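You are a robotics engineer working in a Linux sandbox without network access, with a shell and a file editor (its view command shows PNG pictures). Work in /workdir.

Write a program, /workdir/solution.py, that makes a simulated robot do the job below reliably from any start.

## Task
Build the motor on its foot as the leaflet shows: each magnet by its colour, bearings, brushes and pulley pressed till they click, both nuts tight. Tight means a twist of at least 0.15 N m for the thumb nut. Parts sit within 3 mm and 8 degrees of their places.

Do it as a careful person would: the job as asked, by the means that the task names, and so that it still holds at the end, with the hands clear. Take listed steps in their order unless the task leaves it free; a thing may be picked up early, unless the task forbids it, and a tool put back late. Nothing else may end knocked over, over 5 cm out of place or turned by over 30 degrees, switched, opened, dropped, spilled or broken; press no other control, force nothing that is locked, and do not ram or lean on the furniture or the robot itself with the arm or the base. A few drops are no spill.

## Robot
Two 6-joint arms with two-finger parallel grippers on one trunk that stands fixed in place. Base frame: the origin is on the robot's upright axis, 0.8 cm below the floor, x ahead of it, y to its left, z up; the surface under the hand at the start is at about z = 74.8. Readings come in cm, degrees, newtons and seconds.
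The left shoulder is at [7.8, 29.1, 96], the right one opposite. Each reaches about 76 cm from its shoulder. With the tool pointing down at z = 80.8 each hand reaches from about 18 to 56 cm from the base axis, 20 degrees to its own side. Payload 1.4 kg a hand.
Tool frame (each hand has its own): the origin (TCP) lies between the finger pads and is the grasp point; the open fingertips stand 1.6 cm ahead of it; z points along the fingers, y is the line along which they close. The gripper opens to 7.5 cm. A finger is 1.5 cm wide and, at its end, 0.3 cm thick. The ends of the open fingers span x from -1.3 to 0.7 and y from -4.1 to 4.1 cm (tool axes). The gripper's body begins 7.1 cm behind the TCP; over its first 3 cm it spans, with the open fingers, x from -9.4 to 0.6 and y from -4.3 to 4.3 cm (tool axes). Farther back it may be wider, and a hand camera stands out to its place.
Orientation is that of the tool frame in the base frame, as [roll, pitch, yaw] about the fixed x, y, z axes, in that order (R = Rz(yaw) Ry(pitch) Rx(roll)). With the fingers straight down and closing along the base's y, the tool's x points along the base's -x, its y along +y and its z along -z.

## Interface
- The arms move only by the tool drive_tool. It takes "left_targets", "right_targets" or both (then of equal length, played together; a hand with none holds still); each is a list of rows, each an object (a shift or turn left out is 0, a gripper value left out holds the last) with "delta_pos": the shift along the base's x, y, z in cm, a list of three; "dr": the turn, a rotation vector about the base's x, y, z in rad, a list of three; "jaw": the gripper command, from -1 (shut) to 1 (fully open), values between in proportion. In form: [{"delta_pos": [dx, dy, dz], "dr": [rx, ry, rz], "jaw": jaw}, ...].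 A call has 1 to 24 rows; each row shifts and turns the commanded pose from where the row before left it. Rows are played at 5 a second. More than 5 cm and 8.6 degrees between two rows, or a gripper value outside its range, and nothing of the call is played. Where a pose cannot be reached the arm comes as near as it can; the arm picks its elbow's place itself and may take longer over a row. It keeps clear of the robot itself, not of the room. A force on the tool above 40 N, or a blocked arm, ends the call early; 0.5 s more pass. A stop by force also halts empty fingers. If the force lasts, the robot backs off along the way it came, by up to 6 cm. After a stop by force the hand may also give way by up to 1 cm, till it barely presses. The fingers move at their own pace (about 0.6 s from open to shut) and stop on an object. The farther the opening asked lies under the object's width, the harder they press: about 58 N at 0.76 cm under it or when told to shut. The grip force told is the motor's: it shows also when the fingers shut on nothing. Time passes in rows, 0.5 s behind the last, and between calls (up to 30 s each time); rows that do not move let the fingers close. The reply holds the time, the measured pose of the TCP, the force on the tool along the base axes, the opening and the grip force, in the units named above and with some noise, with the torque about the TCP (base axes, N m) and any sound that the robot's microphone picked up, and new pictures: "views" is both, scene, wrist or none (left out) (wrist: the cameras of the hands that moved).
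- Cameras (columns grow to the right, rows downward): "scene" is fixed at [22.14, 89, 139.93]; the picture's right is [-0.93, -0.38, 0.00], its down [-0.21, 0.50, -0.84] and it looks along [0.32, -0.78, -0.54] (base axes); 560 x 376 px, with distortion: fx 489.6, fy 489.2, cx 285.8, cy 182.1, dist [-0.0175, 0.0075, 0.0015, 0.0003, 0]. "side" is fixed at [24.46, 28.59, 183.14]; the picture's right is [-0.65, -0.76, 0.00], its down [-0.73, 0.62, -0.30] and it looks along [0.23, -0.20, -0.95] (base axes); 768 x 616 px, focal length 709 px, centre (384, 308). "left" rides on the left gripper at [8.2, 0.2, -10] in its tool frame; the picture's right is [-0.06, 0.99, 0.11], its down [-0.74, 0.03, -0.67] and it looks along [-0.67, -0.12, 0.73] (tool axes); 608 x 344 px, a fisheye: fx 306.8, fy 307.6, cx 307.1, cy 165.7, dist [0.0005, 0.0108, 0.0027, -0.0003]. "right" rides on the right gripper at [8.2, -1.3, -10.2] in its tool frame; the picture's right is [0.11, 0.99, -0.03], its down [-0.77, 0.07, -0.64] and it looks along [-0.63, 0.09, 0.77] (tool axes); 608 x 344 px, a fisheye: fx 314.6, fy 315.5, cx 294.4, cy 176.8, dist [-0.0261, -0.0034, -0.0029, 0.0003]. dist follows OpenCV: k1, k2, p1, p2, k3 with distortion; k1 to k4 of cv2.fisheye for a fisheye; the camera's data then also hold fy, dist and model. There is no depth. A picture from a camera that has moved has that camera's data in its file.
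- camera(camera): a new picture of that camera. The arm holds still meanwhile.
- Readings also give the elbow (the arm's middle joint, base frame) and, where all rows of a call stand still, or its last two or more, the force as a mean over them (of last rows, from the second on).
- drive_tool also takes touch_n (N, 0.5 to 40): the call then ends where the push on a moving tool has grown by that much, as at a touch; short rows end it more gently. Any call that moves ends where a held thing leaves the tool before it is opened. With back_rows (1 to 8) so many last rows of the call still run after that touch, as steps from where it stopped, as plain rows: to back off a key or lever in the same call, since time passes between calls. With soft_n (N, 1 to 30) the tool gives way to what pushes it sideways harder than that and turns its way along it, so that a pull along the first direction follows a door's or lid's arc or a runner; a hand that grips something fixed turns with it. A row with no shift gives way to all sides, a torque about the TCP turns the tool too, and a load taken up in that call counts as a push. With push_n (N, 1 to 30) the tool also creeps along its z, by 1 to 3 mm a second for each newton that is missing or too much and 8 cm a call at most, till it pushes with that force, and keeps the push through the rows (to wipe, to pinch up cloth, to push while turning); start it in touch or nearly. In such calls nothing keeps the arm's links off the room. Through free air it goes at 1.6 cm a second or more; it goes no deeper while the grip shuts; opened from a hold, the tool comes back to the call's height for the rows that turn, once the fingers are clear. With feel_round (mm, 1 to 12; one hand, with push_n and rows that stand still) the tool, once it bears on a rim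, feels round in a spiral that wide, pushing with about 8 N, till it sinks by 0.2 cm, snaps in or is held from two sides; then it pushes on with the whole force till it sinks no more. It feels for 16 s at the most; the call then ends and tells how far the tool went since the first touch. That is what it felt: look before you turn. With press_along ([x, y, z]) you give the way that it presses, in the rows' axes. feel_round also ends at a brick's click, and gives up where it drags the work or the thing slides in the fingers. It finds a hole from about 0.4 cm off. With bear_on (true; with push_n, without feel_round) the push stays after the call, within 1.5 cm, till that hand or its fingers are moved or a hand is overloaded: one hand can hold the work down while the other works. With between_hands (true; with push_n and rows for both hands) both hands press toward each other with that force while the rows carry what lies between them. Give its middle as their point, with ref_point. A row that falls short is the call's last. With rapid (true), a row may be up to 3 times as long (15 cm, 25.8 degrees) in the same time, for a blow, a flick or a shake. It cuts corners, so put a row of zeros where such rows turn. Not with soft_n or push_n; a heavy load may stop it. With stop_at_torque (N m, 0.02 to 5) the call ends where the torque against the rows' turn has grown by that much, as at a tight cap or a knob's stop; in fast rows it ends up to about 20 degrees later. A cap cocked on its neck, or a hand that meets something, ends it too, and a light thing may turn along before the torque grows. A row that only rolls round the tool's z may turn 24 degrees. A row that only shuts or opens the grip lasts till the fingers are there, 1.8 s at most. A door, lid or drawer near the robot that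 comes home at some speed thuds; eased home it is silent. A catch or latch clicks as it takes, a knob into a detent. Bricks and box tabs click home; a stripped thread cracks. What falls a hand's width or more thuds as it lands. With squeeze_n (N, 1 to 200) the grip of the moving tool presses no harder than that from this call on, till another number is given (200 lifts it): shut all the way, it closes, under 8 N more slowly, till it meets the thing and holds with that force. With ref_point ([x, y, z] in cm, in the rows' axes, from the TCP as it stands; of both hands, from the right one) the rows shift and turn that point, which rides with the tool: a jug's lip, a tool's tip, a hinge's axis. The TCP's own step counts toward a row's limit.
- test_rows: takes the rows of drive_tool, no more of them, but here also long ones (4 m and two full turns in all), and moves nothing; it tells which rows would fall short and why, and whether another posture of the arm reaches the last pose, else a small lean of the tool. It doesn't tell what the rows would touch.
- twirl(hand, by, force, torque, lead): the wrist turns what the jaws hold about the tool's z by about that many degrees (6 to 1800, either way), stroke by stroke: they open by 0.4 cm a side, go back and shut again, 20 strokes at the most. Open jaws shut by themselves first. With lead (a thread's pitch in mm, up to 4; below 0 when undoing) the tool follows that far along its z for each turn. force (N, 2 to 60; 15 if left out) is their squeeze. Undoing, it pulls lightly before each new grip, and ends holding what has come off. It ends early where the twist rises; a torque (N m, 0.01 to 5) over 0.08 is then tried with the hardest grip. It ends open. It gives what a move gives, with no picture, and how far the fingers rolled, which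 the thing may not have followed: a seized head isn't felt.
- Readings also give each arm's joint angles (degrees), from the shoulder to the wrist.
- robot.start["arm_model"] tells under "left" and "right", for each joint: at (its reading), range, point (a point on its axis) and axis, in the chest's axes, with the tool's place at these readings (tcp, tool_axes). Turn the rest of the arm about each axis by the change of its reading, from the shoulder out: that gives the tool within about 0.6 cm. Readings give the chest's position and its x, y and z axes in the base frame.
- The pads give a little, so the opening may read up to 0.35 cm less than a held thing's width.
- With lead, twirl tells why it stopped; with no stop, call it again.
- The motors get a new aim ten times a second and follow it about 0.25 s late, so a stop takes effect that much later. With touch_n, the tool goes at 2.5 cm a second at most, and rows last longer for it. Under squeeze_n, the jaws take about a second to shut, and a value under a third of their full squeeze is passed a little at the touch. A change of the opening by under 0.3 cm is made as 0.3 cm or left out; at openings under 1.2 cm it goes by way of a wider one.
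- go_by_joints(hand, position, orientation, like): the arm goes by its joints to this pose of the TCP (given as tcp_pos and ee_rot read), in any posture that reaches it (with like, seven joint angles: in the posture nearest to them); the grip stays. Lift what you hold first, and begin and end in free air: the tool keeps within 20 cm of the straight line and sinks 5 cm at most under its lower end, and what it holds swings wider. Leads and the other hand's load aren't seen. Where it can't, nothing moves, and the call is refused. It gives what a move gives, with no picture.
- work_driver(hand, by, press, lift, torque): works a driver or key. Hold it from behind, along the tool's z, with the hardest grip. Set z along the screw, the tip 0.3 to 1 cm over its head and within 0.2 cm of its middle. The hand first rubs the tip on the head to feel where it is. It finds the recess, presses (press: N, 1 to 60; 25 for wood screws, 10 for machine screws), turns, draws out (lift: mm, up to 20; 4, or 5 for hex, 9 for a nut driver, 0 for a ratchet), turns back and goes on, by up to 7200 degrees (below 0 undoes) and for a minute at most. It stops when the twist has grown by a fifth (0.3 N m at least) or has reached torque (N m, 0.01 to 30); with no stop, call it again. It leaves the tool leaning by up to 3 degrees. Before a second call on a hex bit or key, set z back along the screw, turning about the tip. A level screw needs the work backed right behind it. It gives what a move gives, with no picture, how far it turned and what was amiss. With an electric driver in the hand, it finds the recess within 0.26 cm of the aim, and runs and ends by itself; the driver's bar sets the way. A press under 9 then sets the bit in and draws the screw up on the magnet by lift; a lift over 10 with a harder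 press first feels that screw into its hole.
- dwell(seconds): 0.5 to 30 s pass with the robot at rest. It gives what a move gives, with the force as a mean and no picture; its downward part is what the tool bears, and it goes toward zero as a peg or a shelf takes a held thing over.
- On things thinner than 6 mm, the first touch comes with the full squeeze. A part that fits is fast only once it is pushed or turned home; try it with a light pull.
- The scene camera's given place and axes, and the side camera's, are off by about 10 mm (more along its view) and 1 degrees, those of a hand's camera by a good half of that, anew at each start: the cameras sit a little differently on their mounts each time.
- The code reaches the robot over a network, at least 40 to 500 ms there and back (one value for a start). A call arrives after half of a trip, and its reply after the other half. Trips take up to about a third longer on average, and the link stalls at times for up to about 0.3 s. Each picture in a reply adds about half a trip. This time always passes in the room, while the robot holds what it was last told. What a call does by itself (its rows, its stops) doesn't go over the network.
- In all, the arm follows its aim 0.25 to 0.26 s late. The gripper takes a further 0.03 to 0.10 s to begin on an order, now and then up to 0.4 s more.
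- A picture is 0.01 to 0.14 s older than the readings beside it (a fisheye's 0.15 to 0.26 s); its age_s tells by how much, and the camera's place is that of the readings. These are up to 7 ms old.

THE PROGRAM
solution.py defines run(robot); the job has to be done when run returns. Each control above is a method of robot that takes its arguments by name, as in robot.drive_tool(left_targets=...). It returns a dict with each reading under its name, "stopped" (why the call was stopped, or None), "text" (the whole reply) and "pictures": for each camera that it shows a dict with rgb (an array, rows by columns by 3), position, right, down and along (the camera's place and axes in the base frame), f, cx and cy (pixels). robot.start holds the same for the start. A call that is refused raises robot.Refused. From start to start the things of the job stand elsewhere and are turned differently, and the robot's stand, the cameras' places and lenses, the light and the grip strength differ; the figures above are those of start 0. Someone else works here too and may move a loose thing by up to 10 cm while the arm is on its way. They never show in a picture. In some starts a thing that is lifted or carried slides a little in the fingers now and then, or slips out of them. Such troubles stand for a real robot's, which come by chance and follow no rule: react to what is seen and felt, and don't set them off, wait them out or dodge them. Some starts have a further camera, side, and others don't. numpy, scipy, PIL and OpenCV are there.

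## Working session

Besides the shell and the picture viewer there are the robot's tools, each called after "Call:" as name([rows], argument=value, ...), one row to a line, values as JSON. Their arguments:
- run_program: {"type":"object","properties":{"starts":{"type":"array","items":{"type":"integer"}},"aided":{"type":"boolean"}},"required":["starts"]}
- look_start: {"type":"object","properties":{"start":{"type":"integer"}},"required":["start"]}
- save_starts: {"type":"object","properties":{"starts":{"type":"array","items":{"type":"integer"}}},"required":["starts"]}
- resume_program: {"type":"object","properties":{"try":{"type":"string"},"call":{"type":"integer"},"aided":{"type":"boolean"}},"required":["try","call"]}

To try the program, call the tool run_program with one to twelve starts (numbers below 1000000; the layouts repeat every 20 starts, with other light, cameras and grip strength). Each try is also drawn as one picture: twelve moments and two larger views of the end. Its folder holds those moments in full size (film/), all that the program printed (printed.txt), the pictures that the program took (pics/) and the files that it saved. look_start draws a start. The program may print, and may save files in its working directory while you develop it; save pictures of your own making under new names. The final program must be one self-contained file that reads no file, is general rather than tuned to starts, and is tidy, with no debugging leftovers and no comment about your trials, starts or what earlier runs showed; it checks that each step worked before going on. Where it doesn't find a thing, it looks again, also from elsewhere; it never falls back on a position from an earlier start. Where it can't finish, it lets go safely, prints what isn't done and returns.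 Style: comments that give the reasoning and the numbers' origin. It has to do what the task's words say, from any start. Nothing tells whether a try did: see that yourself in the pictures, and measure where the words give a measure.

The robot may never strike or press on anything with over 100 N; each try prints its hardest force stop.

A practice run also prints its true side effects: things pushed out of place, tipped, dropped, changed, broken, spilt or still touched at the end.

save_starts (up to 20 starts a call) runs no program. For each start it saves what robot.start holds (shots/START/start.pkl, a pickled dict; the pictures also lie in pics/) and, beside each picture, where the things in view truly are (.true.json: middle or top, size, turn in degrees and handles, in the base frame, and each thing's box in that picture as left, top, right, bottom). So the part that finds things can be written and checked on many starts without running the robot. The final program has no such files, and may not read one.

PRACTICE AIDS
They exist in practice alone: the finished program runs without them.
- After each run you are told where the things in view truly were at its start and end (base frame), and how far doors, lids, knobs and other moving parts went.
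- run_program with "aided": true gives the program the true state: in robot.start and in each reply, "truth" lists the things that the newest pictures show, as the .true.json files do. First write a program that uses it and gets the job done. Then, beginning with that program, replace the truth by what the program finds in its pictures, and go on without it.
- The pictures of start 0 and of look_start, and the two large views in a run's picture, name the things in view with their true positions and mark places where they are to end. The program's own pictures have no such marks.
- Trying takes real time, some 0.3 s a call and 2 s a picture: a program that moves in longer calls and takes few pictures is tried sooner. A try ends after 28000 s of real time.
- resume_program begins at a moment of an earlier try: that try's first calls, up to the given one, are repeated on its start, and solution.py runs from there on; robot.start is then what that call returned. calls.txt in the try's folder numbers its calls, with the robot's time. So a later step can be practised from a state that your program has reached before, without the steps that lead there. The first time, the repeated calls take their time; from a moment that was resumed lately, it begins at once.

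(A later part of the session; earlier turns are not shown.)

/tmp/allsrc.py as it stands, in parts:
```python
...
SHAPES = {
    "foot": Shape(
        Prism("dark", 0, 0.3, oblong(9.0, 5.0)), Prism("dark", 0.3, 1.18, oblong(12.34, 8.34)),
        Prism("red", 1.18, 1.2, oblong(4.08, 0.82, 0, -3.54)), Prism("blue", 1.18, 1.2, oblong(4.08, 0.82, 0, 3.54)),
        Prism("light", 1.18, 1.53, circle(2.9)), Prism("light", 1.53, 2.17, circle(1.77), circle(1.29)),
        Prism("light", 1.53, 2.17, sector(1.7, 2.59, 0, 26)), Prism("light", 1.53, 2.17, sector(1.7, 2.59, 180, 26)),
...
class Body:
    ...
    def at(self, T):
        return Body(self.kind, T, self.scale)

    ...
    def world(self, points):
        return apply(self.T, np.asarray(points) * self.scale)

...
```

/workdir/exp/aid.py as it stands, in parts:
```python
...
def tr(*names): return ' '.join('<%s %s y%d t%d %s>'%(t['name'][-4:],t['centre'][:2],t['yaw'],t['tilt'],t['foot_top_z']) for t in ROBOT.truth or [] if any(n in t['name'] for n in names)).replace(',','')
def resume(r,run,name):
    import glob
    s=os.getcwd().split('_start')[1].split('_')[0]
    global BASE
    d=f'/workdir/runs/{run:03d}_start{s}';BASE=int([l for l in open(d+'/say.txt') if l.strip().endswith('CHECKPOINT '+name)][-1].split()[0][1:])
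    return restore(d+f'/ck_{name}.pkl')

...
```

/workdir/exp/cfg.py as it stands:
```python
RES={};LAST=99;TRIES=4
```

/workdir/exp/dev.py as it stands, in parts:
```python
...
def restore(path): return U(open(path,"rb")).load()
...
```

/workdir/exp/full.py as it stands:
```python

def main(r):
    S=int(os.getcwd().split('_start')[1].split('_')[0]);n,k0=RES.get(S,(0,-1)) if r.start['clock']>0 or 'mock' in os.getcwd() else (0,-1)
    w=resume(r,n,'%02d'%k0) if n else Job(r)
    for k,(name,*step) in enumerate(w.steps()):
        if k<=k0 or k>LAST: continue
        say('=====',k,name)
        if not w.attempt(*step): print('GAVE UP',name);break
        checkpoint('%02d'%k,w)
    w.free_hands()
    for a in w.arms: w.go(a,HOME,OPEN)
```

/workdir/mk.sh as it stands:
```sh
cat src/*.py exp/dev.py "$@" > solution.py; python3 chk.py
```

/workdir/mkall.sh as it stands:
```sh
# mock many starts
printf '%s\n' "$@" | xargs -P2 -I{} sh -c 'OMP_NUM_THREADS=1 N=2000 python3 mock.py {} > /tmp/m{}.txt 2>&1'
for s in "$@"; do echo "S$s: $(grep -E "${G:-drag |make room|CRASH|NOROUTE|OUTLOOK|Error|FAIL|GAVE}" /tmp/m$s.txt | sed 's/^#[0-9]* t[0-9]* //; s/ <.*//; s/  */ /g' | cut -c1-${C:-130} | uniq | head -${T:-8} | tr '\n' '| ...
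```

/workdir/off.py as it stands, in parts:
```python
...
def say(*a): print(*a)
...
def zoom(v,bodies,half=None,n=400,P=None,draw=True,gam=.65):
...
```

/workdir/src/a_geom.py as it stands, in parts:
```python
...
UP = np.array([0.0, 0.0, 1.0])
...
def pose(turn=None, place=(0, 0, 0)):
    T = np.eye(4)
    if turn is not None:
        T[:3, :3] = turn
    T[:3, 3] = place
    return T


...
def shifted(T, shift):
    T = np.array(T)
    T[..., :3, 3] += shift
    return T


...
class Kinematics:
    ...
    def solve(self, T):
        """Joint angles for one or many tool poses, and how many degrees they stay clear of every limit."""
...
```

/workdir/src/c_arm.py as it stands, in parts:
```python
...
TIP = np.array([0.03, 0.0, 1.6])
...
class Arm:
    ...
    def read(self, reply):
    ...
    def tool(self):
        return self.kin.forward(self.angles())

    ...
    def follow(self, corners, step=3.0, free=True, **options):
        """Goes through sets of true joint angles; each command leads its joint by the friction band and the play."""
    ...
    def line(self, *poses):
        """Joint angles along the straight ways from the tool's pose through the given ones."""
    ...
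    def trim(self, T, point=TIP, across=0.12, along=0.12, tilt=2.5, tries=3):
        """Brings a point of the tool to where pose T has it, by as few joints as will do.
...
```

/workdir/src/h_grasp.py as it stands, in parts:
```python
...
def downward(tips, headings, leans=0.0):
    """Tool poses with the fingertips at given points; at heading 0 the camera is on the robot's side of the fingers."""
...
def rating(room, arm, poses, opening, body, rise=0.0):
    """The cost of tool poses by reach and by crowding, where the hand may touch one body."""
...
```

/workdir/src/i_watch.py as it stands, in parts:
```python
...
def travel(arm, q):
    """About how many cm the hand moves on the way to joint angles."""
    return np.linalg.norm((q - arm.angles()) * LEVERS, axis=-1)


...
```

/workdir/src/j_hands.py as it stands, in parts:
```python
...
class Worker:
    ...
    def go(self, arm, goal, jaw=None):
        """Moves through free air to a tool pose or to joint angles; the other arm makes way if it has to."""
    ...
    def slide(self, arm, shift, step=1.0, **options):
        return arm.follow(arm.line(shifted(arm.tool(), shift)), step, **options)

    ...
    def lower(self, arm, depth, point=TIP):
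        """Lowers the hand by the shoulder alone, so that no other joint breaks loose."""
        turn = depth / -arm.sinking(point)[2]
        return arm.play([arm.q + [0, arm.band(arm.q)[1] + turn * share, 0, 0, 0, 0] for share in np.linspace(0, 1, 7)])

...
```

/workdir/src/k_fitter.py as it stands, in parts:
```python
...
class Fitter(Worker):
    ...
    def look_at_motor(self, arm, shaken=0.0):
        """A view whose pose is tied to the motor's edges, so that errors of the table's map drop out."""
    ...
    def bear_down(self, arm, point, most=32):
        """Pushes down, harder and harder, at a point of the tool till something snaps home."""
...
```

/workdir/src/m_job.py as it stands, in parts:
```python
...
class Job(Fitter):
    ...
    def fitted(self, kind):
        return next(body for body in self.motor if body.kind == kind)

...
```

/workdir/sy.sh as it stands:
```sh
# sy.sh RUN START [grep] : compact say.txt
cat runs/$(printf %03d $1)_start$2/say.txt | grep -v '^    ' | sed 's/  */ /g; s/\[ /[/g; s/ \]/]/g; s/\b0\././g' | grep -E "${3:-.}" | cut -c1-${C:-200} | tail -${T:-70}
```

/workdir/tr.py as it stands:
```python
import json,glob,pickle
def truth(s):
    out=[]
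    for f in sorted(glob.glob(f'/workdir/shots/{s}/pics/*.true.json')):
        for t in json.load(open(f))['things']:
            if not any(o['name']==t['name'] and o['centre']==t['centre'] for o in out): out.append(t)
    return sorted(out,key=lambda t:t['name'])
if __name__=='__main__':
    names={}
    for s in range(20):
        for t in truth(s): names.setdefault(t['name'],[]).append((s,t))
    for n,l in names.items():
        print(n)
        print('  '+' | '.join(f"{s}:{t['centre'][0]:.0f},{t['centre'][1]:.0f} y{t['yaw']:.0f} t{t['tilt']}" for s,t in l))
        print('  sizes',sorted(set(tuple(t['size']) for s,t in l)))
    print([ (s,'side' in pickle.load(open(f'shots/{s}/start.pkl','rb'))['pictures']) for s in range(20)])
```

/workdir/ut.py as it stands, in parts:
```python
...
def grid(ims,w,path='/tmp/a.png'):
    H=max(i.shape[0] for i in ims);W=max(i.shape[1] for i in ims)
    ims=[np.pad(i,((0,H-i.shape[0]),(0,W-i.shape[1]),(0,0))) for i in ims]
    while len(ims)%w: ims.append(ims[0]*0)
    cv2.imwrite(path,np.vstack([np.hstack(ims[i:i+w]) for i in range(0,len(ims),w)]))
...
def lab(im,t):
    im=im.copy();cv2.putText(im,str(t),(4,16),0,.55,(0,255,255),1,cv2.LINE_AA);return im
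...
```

```bash
cd /workdir; T=200 C=150 sh sy.sh 23 2 '=====|drag|motor at|CHECK|FAIL|enter|press|TEXT|sunk' | sed 's/ <.*//; s/ t[0-9]* / /' | tr '\n' '|'; echo; T=100 sh sy.sh 23 2 'turn nut|stroke' | sed 's/<ield [^y]*//; s/ t[0-9]* / /; s/stroke//; s/\[8.*//'
```

```text
#0 ===== 0 finding the parts|#43 CHECKPOINT 00|#43 ===== 1 placing the foot|#43 drag 5.2 [33. 6.] 180 w 3.5 ['nut', 'shield'] 1s|#122 dragged None [11.3 3.8 -.1] [-.64 -3.28 -2.43 2.22 -1. .41]|#133 motor at [35.46 4.58] 178 sup .51 size 1.001 1.002|#133 CHECKPOINT 01|#133 ===== 2 the lower bearing|#162 enter (0, 0) at [-. -.06 -.12]]>|#192 TEXT ['heard: snap'] ['heard']|#192 press 20 [. .4 18.9] [.01 -.19 -.23]|#196 CHECK bearing [-2.04 1.34 .56 -.01 -.01 -.01] sup .42 152|#196 CHECKPOINT 02|#196 ===== 3 the red magnet|#247 TEXT ['heard: snap'] ['heard']|#252 CHECK red magnet [-1.05 -.16 .98 .03 -.08 -.03] sup .50 192|#252 CHECKPOINT 03|#252 ===== 4 the blue magnet|#334 CHECK blue magnet [2.14 -.1 .77 .01 -.01 -.05] sup .48 200|#334 CHECKPOINT 04|#334 ===== 5 the armature|#375 enter (0, 0) at [-.12 -.14 -.45]]>|#428 enter (0, 0) at [-.15 -.18 .01]]>|#451 enter (0, 0) at [-.03 -.06 -.12]]>|#502 enter (.08, 0) at [.02 -.06 -.15]]>|#504 sunk to [.01 -.1 .02]|#508 CHECK armature [-.43 .2 1.01 -.06 .01 -.04] sup .53 291|#508 CHECKPOINT 05|#508 ===== 6 the spacer|#545 enter (0, 0) at [-.09 .07 -.61]]>|#547 sunk to [-.02 .06 .11]|#551 CHECK spacer [.93 -.88 -.05 . -.03 .01] sup .56 74|#551 CHECKPOINT 06|#551 ===== 7 the can|#613 enter (0, 0) at [-.16 .13 -.59]]>|#658 enter (0, 0) at [-.07 -.1 .05]]>|#678 enter (0, 0) at [. -. .08]]>|#692 enter (.08, 0) at [.09 -.01 .05]]>|#747 enter (-.08, 0) at [-.14 -.04 -.14]]>|#768 enter (0, .08) at [-.06 .02 .03]]>|#778 enter (0, -.08) at [-.1 -.09 -.12]]>|#778 FAILURE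 the can doesn't go in ['fit_can', 'lead', 'enter']|#798 motor at [35.47 4.61] 178 sup .50 size 1.003 1.000|#831 enter (0, 0) at [-.1 .09 -.4]]>|#875 enter (0, 0) at [-.13 .1 -.5]]>|#877 sunk to [-.11 .06 .15]|#881 CHECK can [.23 -. -.61 -.03 -.01 -.01] sup .50 354|#881 CHECKPOINT 07|#881 ===== 8 the shield|#941 enter (0, 0) at [-.11 .11 -.64]]>|#958 enter (0, 0) at [-.09 .04 -.39]]>|#960 sunk to [-.07 -. .11]|#964 CHECK shield [.56 -.13 -.92 -.04 -.01 -.04] sup .52 517|#964 CHECKPOINT 08|#964 ===== 9 the upper bearing|#1016 enter (0, 0) at [-.14 -.12 -.7]]>|#1018 sunk to [-.03 -.02 .15]|#1050 TEXT ['heard: snap'] ['heard']|#1050 press 20 [.1 .8 20.4] [-.07 -.06 -.21]|#1054 CHECK bearing [.75 1.93 .16 -.08 .04 -.04] sup .48 128|#1054 CHECKPOINT 09|#1054 ===== 10 the first brush|#1145 enter (0, 0) at [-.07 -.06 -.79]]>|#1147 sunk to [-.04 -.08 .07]|#1153 TEXT ['heard: snap'] ['heard']|#1153 press 20 [-.8 -.2 17.5] [. -.38 -.36]|#1158 CHECK brush [.99 -.23 .15 -.01 .08 .02] sup .61 51|#1158 CHECKPOINT 10|#1158 ===== 11 the second brush|#1225 enter (0, 0) at [.01 -.02 -.01]]>|#1256 enter (0, 0) at [.16 .12 .58]]>|#1275 enter (.08, 0) at [-. -.14 -.57]]>|#1277 sunk to [.11 -.03 .07]|#1282 TEXT ['heard: snap'] ['heard']|#1282 press 17 [-1.1 -.4 14.9] [-.03 -.37 -.42]|#1287 CHECK brush [1.6 .42 -.98 -.07 -.03 .07] sup .60 68|#1287 CHECKPOINT 11|#1287 ===== 12 the first nut|#1331 enter (0, 0) at [-.09 -.05 -.34]]>|#1597 CHECKPOINT 12|#1597 ===== 13 the second nut|#1648 enter (0, 0) at [-.02 -.02 -.34]]>|#1830 CHECKPOINT 13|#1830 ===== 14 tightening the nuts|#1967 CHECKPOINT 14|#1967 ===== 15 the fan|#2020 enter (0, 0) at [-.08 -.13 -.78]]>|#2022 sunk to [-.07 .01 .05]|#2026 CHECK fan [.12 .38 .03 -.04 .02 -.01] sup .45 521|#2026 CHECKPOINT 15|#2026 ===== 16 the pulley|#2050 enter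 (0, 0) at [-.03 .02 -.69]]>|#2052 sunk to [.02 -.03 .07]|#2058 TEXT ['heard: snap'] ['heard']|#2058 press 20 [1.5 -.4 17.2] [.06 .03 -.22]|#2063 CHECK pulley [-.07 -.24 .25 -.03 . -.02] sup .52 190|#2063 CHECKPOINT 16|
#1331 turn nut 3.9 .15 .1 right 170.0 60.0
#1338  -5/10 tip [.06 -.15 .3] gap .60 .25 5 y178 t0 
#1353  -2/13 tip [.02 .03 .27] gap .56 .46 5 y178 t0 
#1366  -3/7 tip [.09 .05 .46] gap .48 .42 5 y178 t0 
#1374  -6/8 tip [-.02 -.07 .23] gap .48 .38 5 y178 t0 
#1388  -7/6 tip [. -.02 .29] gap .46 .42 5 y178 t0 
#1396  -5/10 tip [.02 -.04 .26] gap .45 .44 5 y178 t0 
#1414  -6/8 tip [.03 -.06 .21] gap .43 .46 5 y178 t0 
#1428  -3/9 tip [.13 .12 .33] gap .37 .43 5 y178 t0 
#1436  -7/10 tip [-. -.03 .24] gap .35 .50 5 y178 t0 
#1449  -6/7 tip [.01 .01 .39] gap .35 .49 5 y178 t0 
#1457  -4/12 tip [.02 .02 .26] gap .31 .41 5 y178 t0 
#1468  -6/8 tip [.06 . .32] gap .29 .47 5 y178 t0 
#1476  -4/11 tip [.07 .05 .24] gap .26 .49 5 y178 t0 
#1484  -2/12 tip [.03 -.05 .32] gap .28 .36 5 y178 t0 
#1492  -5/9 tip [.04 -.03 .34] gap .27 .41 5 y178 t0 
#1500  -1/11 tip [.03 .01 .33] gap .27 .32 5 y178 t0 
#1508  -2/9 tip [.12 .03 .28] gap .24 .39 5 y178 t0 
#1521  -2/10 -5/4 -3/6 -4/7 -6/10 -5/7 tip [.09 . .32] gap .22 .31 5 y178 t0 
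#1537  -3/13 -5/12 -5/12 -6/12 -1/8 -3/5 tip [.11 .16 .43] gap .19 .36 5 y178 t0 
#1556  -2/6 -2/11 -2/10 -0/9 -4/8 -1/8 tip [.09 .05 .25] gap .18 .41 5 y178 t0 
#1569  -8/16 -0/14 -4/12 -4/10 -3/8 -3/10 tip [.03 -.01 .25] gap .17 .31 5 y178 t0 
#1584  -2/12 -3/5 -3/13 -0/11 -3/12 -6/12 tip [.01 .09 .44] gap .15 .41 5 y178 t0 
#1597  -4/12 -4/5 -5/4 -2/9 -4/10 -3/6 tip [.15 .02 .37] gap -.01 .47 5 y178 t2 
#1648 turn nut -3.9 .15 .1 left 80.0 -120.0
#1658  -4/9 tip [-. .11 .41] gap .46 .59 5 y179 t2 
#1679  -6/13 tip [. .01 .38] gap .41 .59 5 y179 t2 
#1695  -3/3 tip [.05 -.01 .32] gap .36 .57 5 y179 t2 
#1712  -5/6 tip [.05 -.05 .33] gap .32 .57 5 y179 t2 
#1726  -5/2 tip [.01 -.05 .38] gap .28 .56 5 y179 t2 
#1744  -1/3 tip [-.01 -.07 .38] gap .23 .57 5 y179 t2 
#1763  -3/3 -4/6 -6/6 -9/2 -6/8 -6/7 -4/6 -3/6 -2/11 -4/9 -4/1 tip [.03 .08 .36] gap .19 .58 5 y179 t2 
#1787  -1/14 -3/12 -2/11 -5/4 -6/6 -8/7 -7/5 -2/7 -3/6 -3/7 -6/2 tip [.08 .03 .38] gap .13 .57 5 y179 t2 
#1806  -5/19 -5/13 -5/6 -6/5 -5/7 -3/8 -6/3 -4/6 -2/8 -4/3 -6/4 tip [.02 .01 .45] gap .10 .57 5 y178 t1 
#1830  -2/13 0/5 -5/14 -4/9 -1/7 -7/8 -6/5 -4/3 -7/-1 -3/8 -5/1 tip [.04 .06 .45] gap .06 .56 5 y178 t1 
#1830 turn nut -3.9 .1 -inf left 80.0 -120.0
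#1860  -4/14 -6/13 -4/3 -5/3 -4/7 -3/7 -5/6 -7/6 -1/4 -2/14 -5/6 tip [.07 .04 .3] gap .04 .56 5 y178 t1 
#1879  -1/14 -3/7 -1/10 -1/9 -1/7 0/8 -1/12 0/12 -3/15 -1/16 -5/17 tip [.07 -.02 .28] gap .01 .59 5 y178 t0 
#1888  1/18 0/20 7/19 12/23 tip [-.01 . .33] gap -.03 .50 5 y178 t0 
#1888 turn nut 3.9 .1 -inf right 170.0 60.0
#1906  18/36 tip [.03 -.12 .42] gap .03 .60 5 y178 t0 
#1906 turn nut -3.9 .25 -inf left 80.0 -120.0
#1923  21/35 30/32 tip [.03 -.06 .42] gap .04 .52 5 y178 t0 
#1923 turn nut 3.9 .25 -inf right 170.0 60.0
#1936  16/35 42/56 tip [.03 -.1 .35] gap .06 .49 5 y178 t0 
#1936 turn nut -3.9 .25 -inf left 80.0 -120.0
#1948  30/41 tip [-.01 -.11 .33] gap .06 .57 5 y178 t0 
#1948 turn nut 3.9 .25 -inf right 170.0 60.0
#1967  15/29 38/50 tip [.02 -.05 .5] gap .09 .51 5 y178 t0 
```

View /workdir/runs/023_start2/film.png

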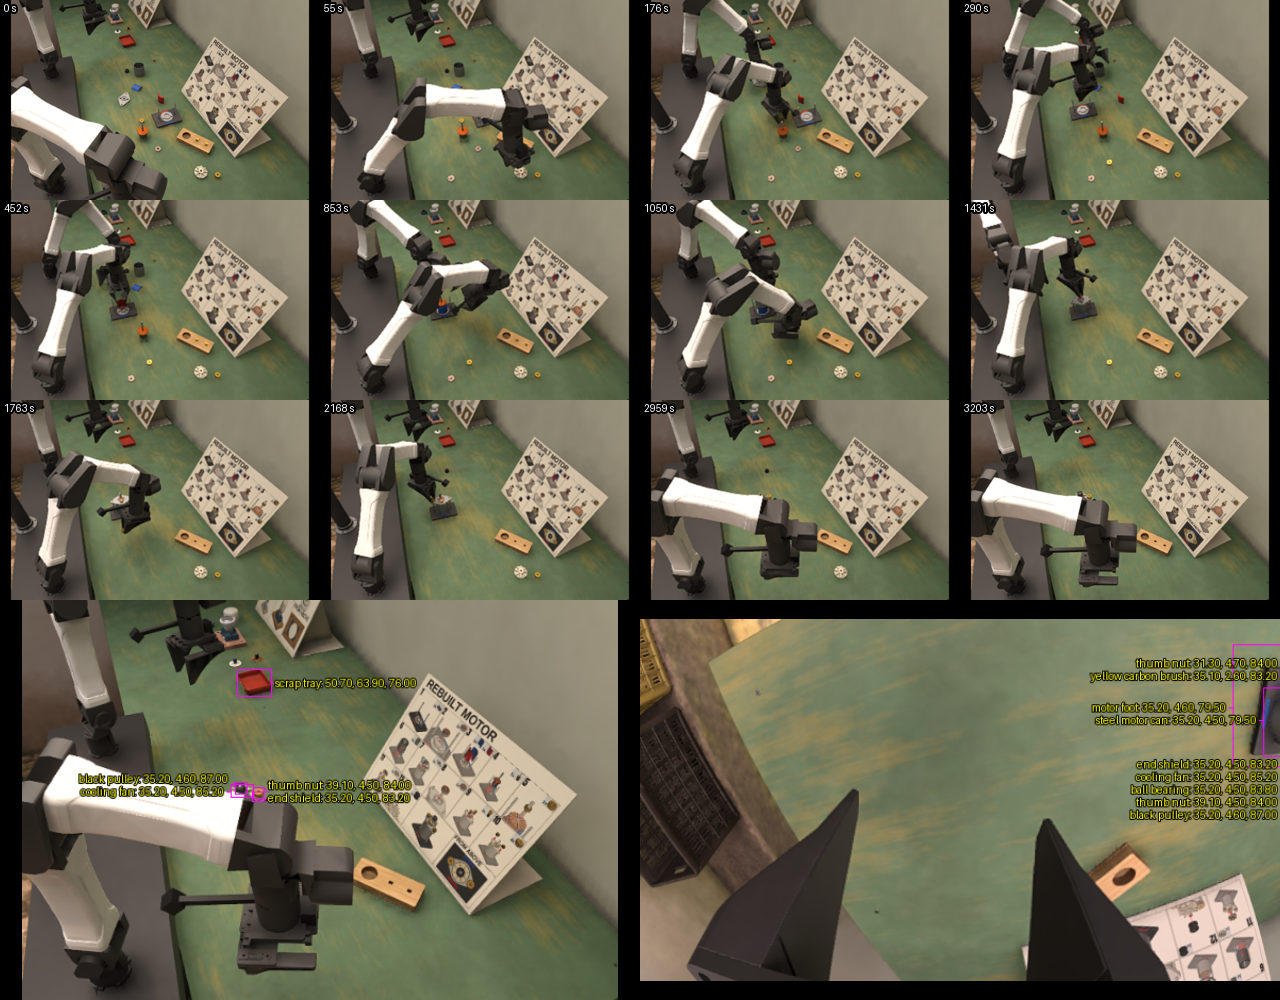

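```bash
cd /workdir && for s in 0 1 7 2; do echo S$s; T=200 C=170 sh sy.sh 23 $s 'CHECK .* magnet|TEXT|FAIL|# at| at \[.*\]$' | grep -v 'enter\|touch' | sed 's/ t[0-9]* / /; s/TEXT//; s/..heard..$//' | cut -c1-150 | tr '\n' '|'; echo; done; grep -h "heard" runs/016_start12/say.txt runs/018_start12/say.txt
```

```text
S0
#77  ['stopped in row 8 (left hand): the held thing left the tool; the commanded pose is now the measured one'] ['stopped in row 8 (left hand)']|#77 FAILURE the shield slipped out ['place_foot', 'put_aside', 'fetch', 'lift', 'slide', 'follow', 'play'] <foot [56.0 5.6] y-121 t0 [74.8 84.2]> <tur|#287  ['heard: snap'] |#439  ['heard: snap'] |#440 at [-.01 -.02 .13]|#444 CHECK red magnet [-1.69 .44 -1.02 .01 .02 .] sup .55 179 <gnet [34.8 1.8] y-179 t0 [76.4 80.7]>|#583  ['heard: snap'] |#584 at [.02 .03 .08]|#588 CHECK blue magnet [2.42 .17 .43 -. .07 -.01] sup .51 193 <gnet [35.0 -1.6] y-177 t0 [76.4 80.7]>|#1036  ['heard: snap'] |#1278  ['heard: snap'] |#1350  ['heard: snap'] |#2504  ['heard: snap'] |
S1
#74  ['stopped in row 8 (right hand): the held thing left the tool; the commanded pose is now the measured one'] ['stopped in row 8 (right hand)']|#74 FAILURE the can slipped out ['place_foot', 'put_aside', 'fetch', 'lift', 'slide', 'follow', 'play'] <foot [54.9 -9.0] y-102 t0 [73.3 82.8]> <ture |#191  ['heard: snap'] |#265 at [-.05 -.01 .13]|#269 CHECK red magnet [1.62 .59 -.01 -.03 .04 .05] sup .45 193 <gnet [34.6 1.5] y178 t0 [75.0 79.4]>|#341 at [.01 .02 -.13]|#345 CHECK blue magnet [-.43 .02 -4.3 .08 .26 -.02] sup .55 234 <gnet [34.5 -2.2] y-6 t180 [74.9 79.3]>|#507 FAILURE no hand can get at the can ['fit_can', 'bring', 'fetch', 'get_at', 'make_room'] <foot [34.6 -.2] y179 t0 [73.3 82.8]> <ture [34.6 -.2] y6|#519 FAILURE no hand can get at the can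 ['fit_can', 'bring', 'fetch', 'get_at', 'make_room'] <foot [34.6 -.2] y179 t0 [73.3 82.8]> <ture [34.6 -.2] y6|#530 FAILURE no hand can get at the can ['fit_can', 'bring', 'fetch', 'get_at', 'make_room'] <foot [34.6 -.2] y179 t0 [73.3 82.8]> <ture [34.6 -.2] y6|#540 FAILURE no hand can get at the can ['fit_can', 'bring', 'fetch', 'get_at', 'make_room'] <foot [34.6 -.2] y179 t0 [73.3 82.8]> <ture [34.6 -.2] y6|
S7
#187  ['heard: snap'] |#276 at [.02 .03 .06]|#280 CHECK red magnet [-.21 .2 .16 -.04 -.06 -.] sup .50 185 <gnet [34.5 3.3] y-173 t178 [76.4 81.2]>|#353 at [.03 -.01 .08]|#357 CHECK blue magnet [-.58 -.26 -.62 .06 -.07 .01] sup .54 210 <gnet [34.2 7.3] y-175 t180 [76.4 81.1]>|#879  ['heard: snap'] |#987 FAILURE row 1 steps farther than a row can; nothing moved ['fit_brush', 'click_home', 'bear_down', 'play', 'g', 'call', '_answer'] <foot [34.3 5.|#988 FAILURE row 1 steps farther than a row can; nothing moved ['free_hands', 'play', 'g', 'call', '_answer'] <foot [34.3 5.2] y5 t0 [74.8 84.8]> <tur|#989 FAILURE row 1 steps farther than a row can; nothing moved ['free_hands', 'play', 'g', 'call', '_answer'] <foot [34.3 5.2] y5 t0 [74.8 84.8]> <tur|#990 FAILURE row 1 steps farther than a row can; nothing moved ['free_hands', 'play', 'g', 'call', '_answer'] <foot [34.3 5.2] y5 t0 [74.8 84.8]> <tur|
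S2
#192  ['heard: snap'] |#247  ['heard: snap'] |#248 at [.02 .03 -.03]|#252 CHECK red magnet [-1.05 -.16 .98 .03 -.08 -.03] sup .50 192 <gnet [35.2 6.3] y179 t0 [76.4 80.8]>|#330 at [.07 -.02 .07]|#334 CHECK blue magnet [2.14 -.1 .77 .01 -.01 -.05] sup .48 200 <gnet [35.1 2.8] y-1 t179 [76.3 80.8]>|#1050  ['heard: snap'] |#1153  ['heard: snap'] |#1282  ['heard: snap'] |#2058  ['heard: snap'] |
#148 t301   TEXT ['heard: snap'] ['heard']
```

```bash
cd /workdir && export OMP_NUM_THREADS=1 && grep -h "CHECK.*magnet" runs/016_start12/say.txt runs/018_start12/say.txt | cut -c1-160; cat > exp/e13.py <<'E'

def main(r):
    w=resume(r,23,'04');b=w.fitted('blue magnet');say(tr('magnet'))
    c=b.at(b.T@pose(None,[0,2.26*w.scale,0]));c.shape=SHAPES['spacer']
    w.room.bodies.remove(b);w.room.bodies.append(b)
    import types
    tools=downward(b.world([0,2.26,4.4]),np.arange(-180,180,5))
    costs=np.array([rating(w.room,a,tools,.3,b)+travel(a,a.kin.solve(tools)[0])/10 for a in w.arms]);s,k=np.unravel_index(costs.argmin(),costs.shape);arm,T=w.arms[s],tools[k]
    w.go(arm,shifted(T,1.5*UP),1.3);arm.follow(arm.line(shifted(T,.5*UP)),.8);w.look_at_motor(arm)
    arm.trim(shifted(T,.4*UP),across=.07,along=.2);w.lower(arm,(arm.tool()-T)[2,3]+.3);w.bear_down(arm,TIP,23);w.slide(arm,3*UP);w.look_at_motor(arm);say(tr('magnet','foot'))
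E
sh mk.sh exp/aid.py exp/e13.py; python3 - <<'E'
exec(open('/workdir/off.py').read())
ims=[]
for s in (0,2,7,1):
    f=sorted(glob.glob(f'runs/023_start{s}/snap*doneblue*'))[0];Vs,B,H=restore(f);foot=[b for b in B if b.kind=='foot'][0]
    for v in Vs: ims.append(lab(zoom(v,[],4.2,300,foot.world([0,0,3.6]),False),s))
grid(ims,4)
E
```

```text
#360 t616 CHECK red magnet [-0.03 -0.03  1.48] [0.51 0.4  0.34] sup 0.48 [('tor foot', [38.0, 1.2, 78.1], -117.0, 0, [73.6, 82.5]), ('d magnet', [36.5, 1.9, 77.
#467 t828 CHECK blue magnet [ 0.03 -0.06  1.55] [-0.07 -0.97  1.14] sup 0.47 <foot [38.0 1.2] y-117 t0 [73.6 82.5]> <gnet [39.4 0.4] y-116 t0 [75.3 79.4]>
```

Call:
resume_program(try="023_start2", call=334, aided=true)

```text
start 2: the program ran to its end; ended at 629 s after 19 calls; force stops 0; side effects: none; picture: runs/024_start2/film.png
truly, at the start (base frame, cm): motor foot middle [53.7, -6.0, 79.5], turned -179.0 degrees; copper armature middle [40.4, -13.0, 80.2], turned 43.0 degrees; brass spacer middle [61.8, 38.8, 75.1], turned -130.0 degrees; steel motor can middle [50.1, 29.9, 77.8], turned -7.0 degrees; end shield middle [37.4, 12.6, 75.4], turned -119.0 degrees; cooling fan middle [57.0, -36.5, 75.7], turned 17.0 degrees; ball bearing middle [44.5, -20.9, 75.1], turned -28.0 degrees; red magnet middle [54.4, 5.4, 76.9], turned -69.0 degrees; blue magnet middle [45.7, 18.8, 75.5], turned -139.0 degrees; ball bearing middle [30.7, -30.2, 75.1], turned 3.0 degrees; yellow carbon brush middle [61.1, -23.5, 77.0], turned 129.0 degrees; yellow carbon brush middle [63.8, -26.7, 77.0], turned -44.0 degrees; thumb nut middle [42.1, -4.2, 75.4], turned -98.0 degrees; thumb nut middle [62.6, -39.7, 75.4], turned 180.0 degrees; black pulley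 middle [43.8, 34.2, 75.4], turned 142.0 degrees; scrap tray middle [50.7, 63.9, 76.0], turned -83.0 degrees
truly, at the end (base frame, cm):
```

```bash
cd /workdir && wc -l src/*.py exp/*.py && sh sy.sh 24 2 | head -60
```

```text
   152 src/a_geom.py
    55 src/b_view.py
   204 src/c_arm.py
   235 src/d_shapes.py
   264 src/e_table.py
   179 src/f_fit.py
   137 src/g_room.py
   240 src/h_grasp.py
   186 src/i_find.py
    62 src/i_watch.py
   361 src/j_hands.py
   163 src/k_fitter.py
    79 src/l_drag.py
   281 src/m_job.py
    29 exp/aid.py
   104 exp/ba1.py
    27 exp/ba2.py
    38 exp/ba3.py
    79 exp/base.py
     1 exp/cfg.py
    14 exp/col1.py
    10 exp/det1.py
    10 exp/det2.py
    11 exp/det3.py
    44 exp/dev.py
    46 exp/dims.py
    11 exp/e1.py
    25 exp/e10.py
    10 exp/e11.py
     5 exp/e12.py
    10 exp/e13.py
    31 exp/e2.py
    32 exp/e3.py
    33 exp/e4.py
    53 exp/e5.py
    17 exp/e6.py
    20 exp/e7.py
     7 exp/e8.py
    22 exp/e9.py
    33 exp/fing1.py
    54 exp/fing2.py
    62 exp/fing3.py
    11 exp/full.py
    17 exp/leaf.py
    22 exp/map20.py
    29 exp/meas.py
    57 exp/mockx.py
    41 exp/off7.py
    17 exp/pert.py
    47 exp/shapefit.py
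   115 exp/steps.py
    18 exp/t1.py
    11 exp/t2.py
    14 exp/t3.py
    21 exp/t4.py
    22 exp/t5.py
     2 exp/tmpmask.py
  3880 total
#334 t602 
#350 t624 press 23 [-2.4 .6 22.1] [-.03 -.06 -.14]
#353 t628 <foot [35.2 4.6] y178 t0 [74.7 84.3]> <gnet [35.2 6.3] y179 t0 [76.4 80.8]> <gnet [35.1 2.8] y-1 t180 [76.3 80.8]>
```

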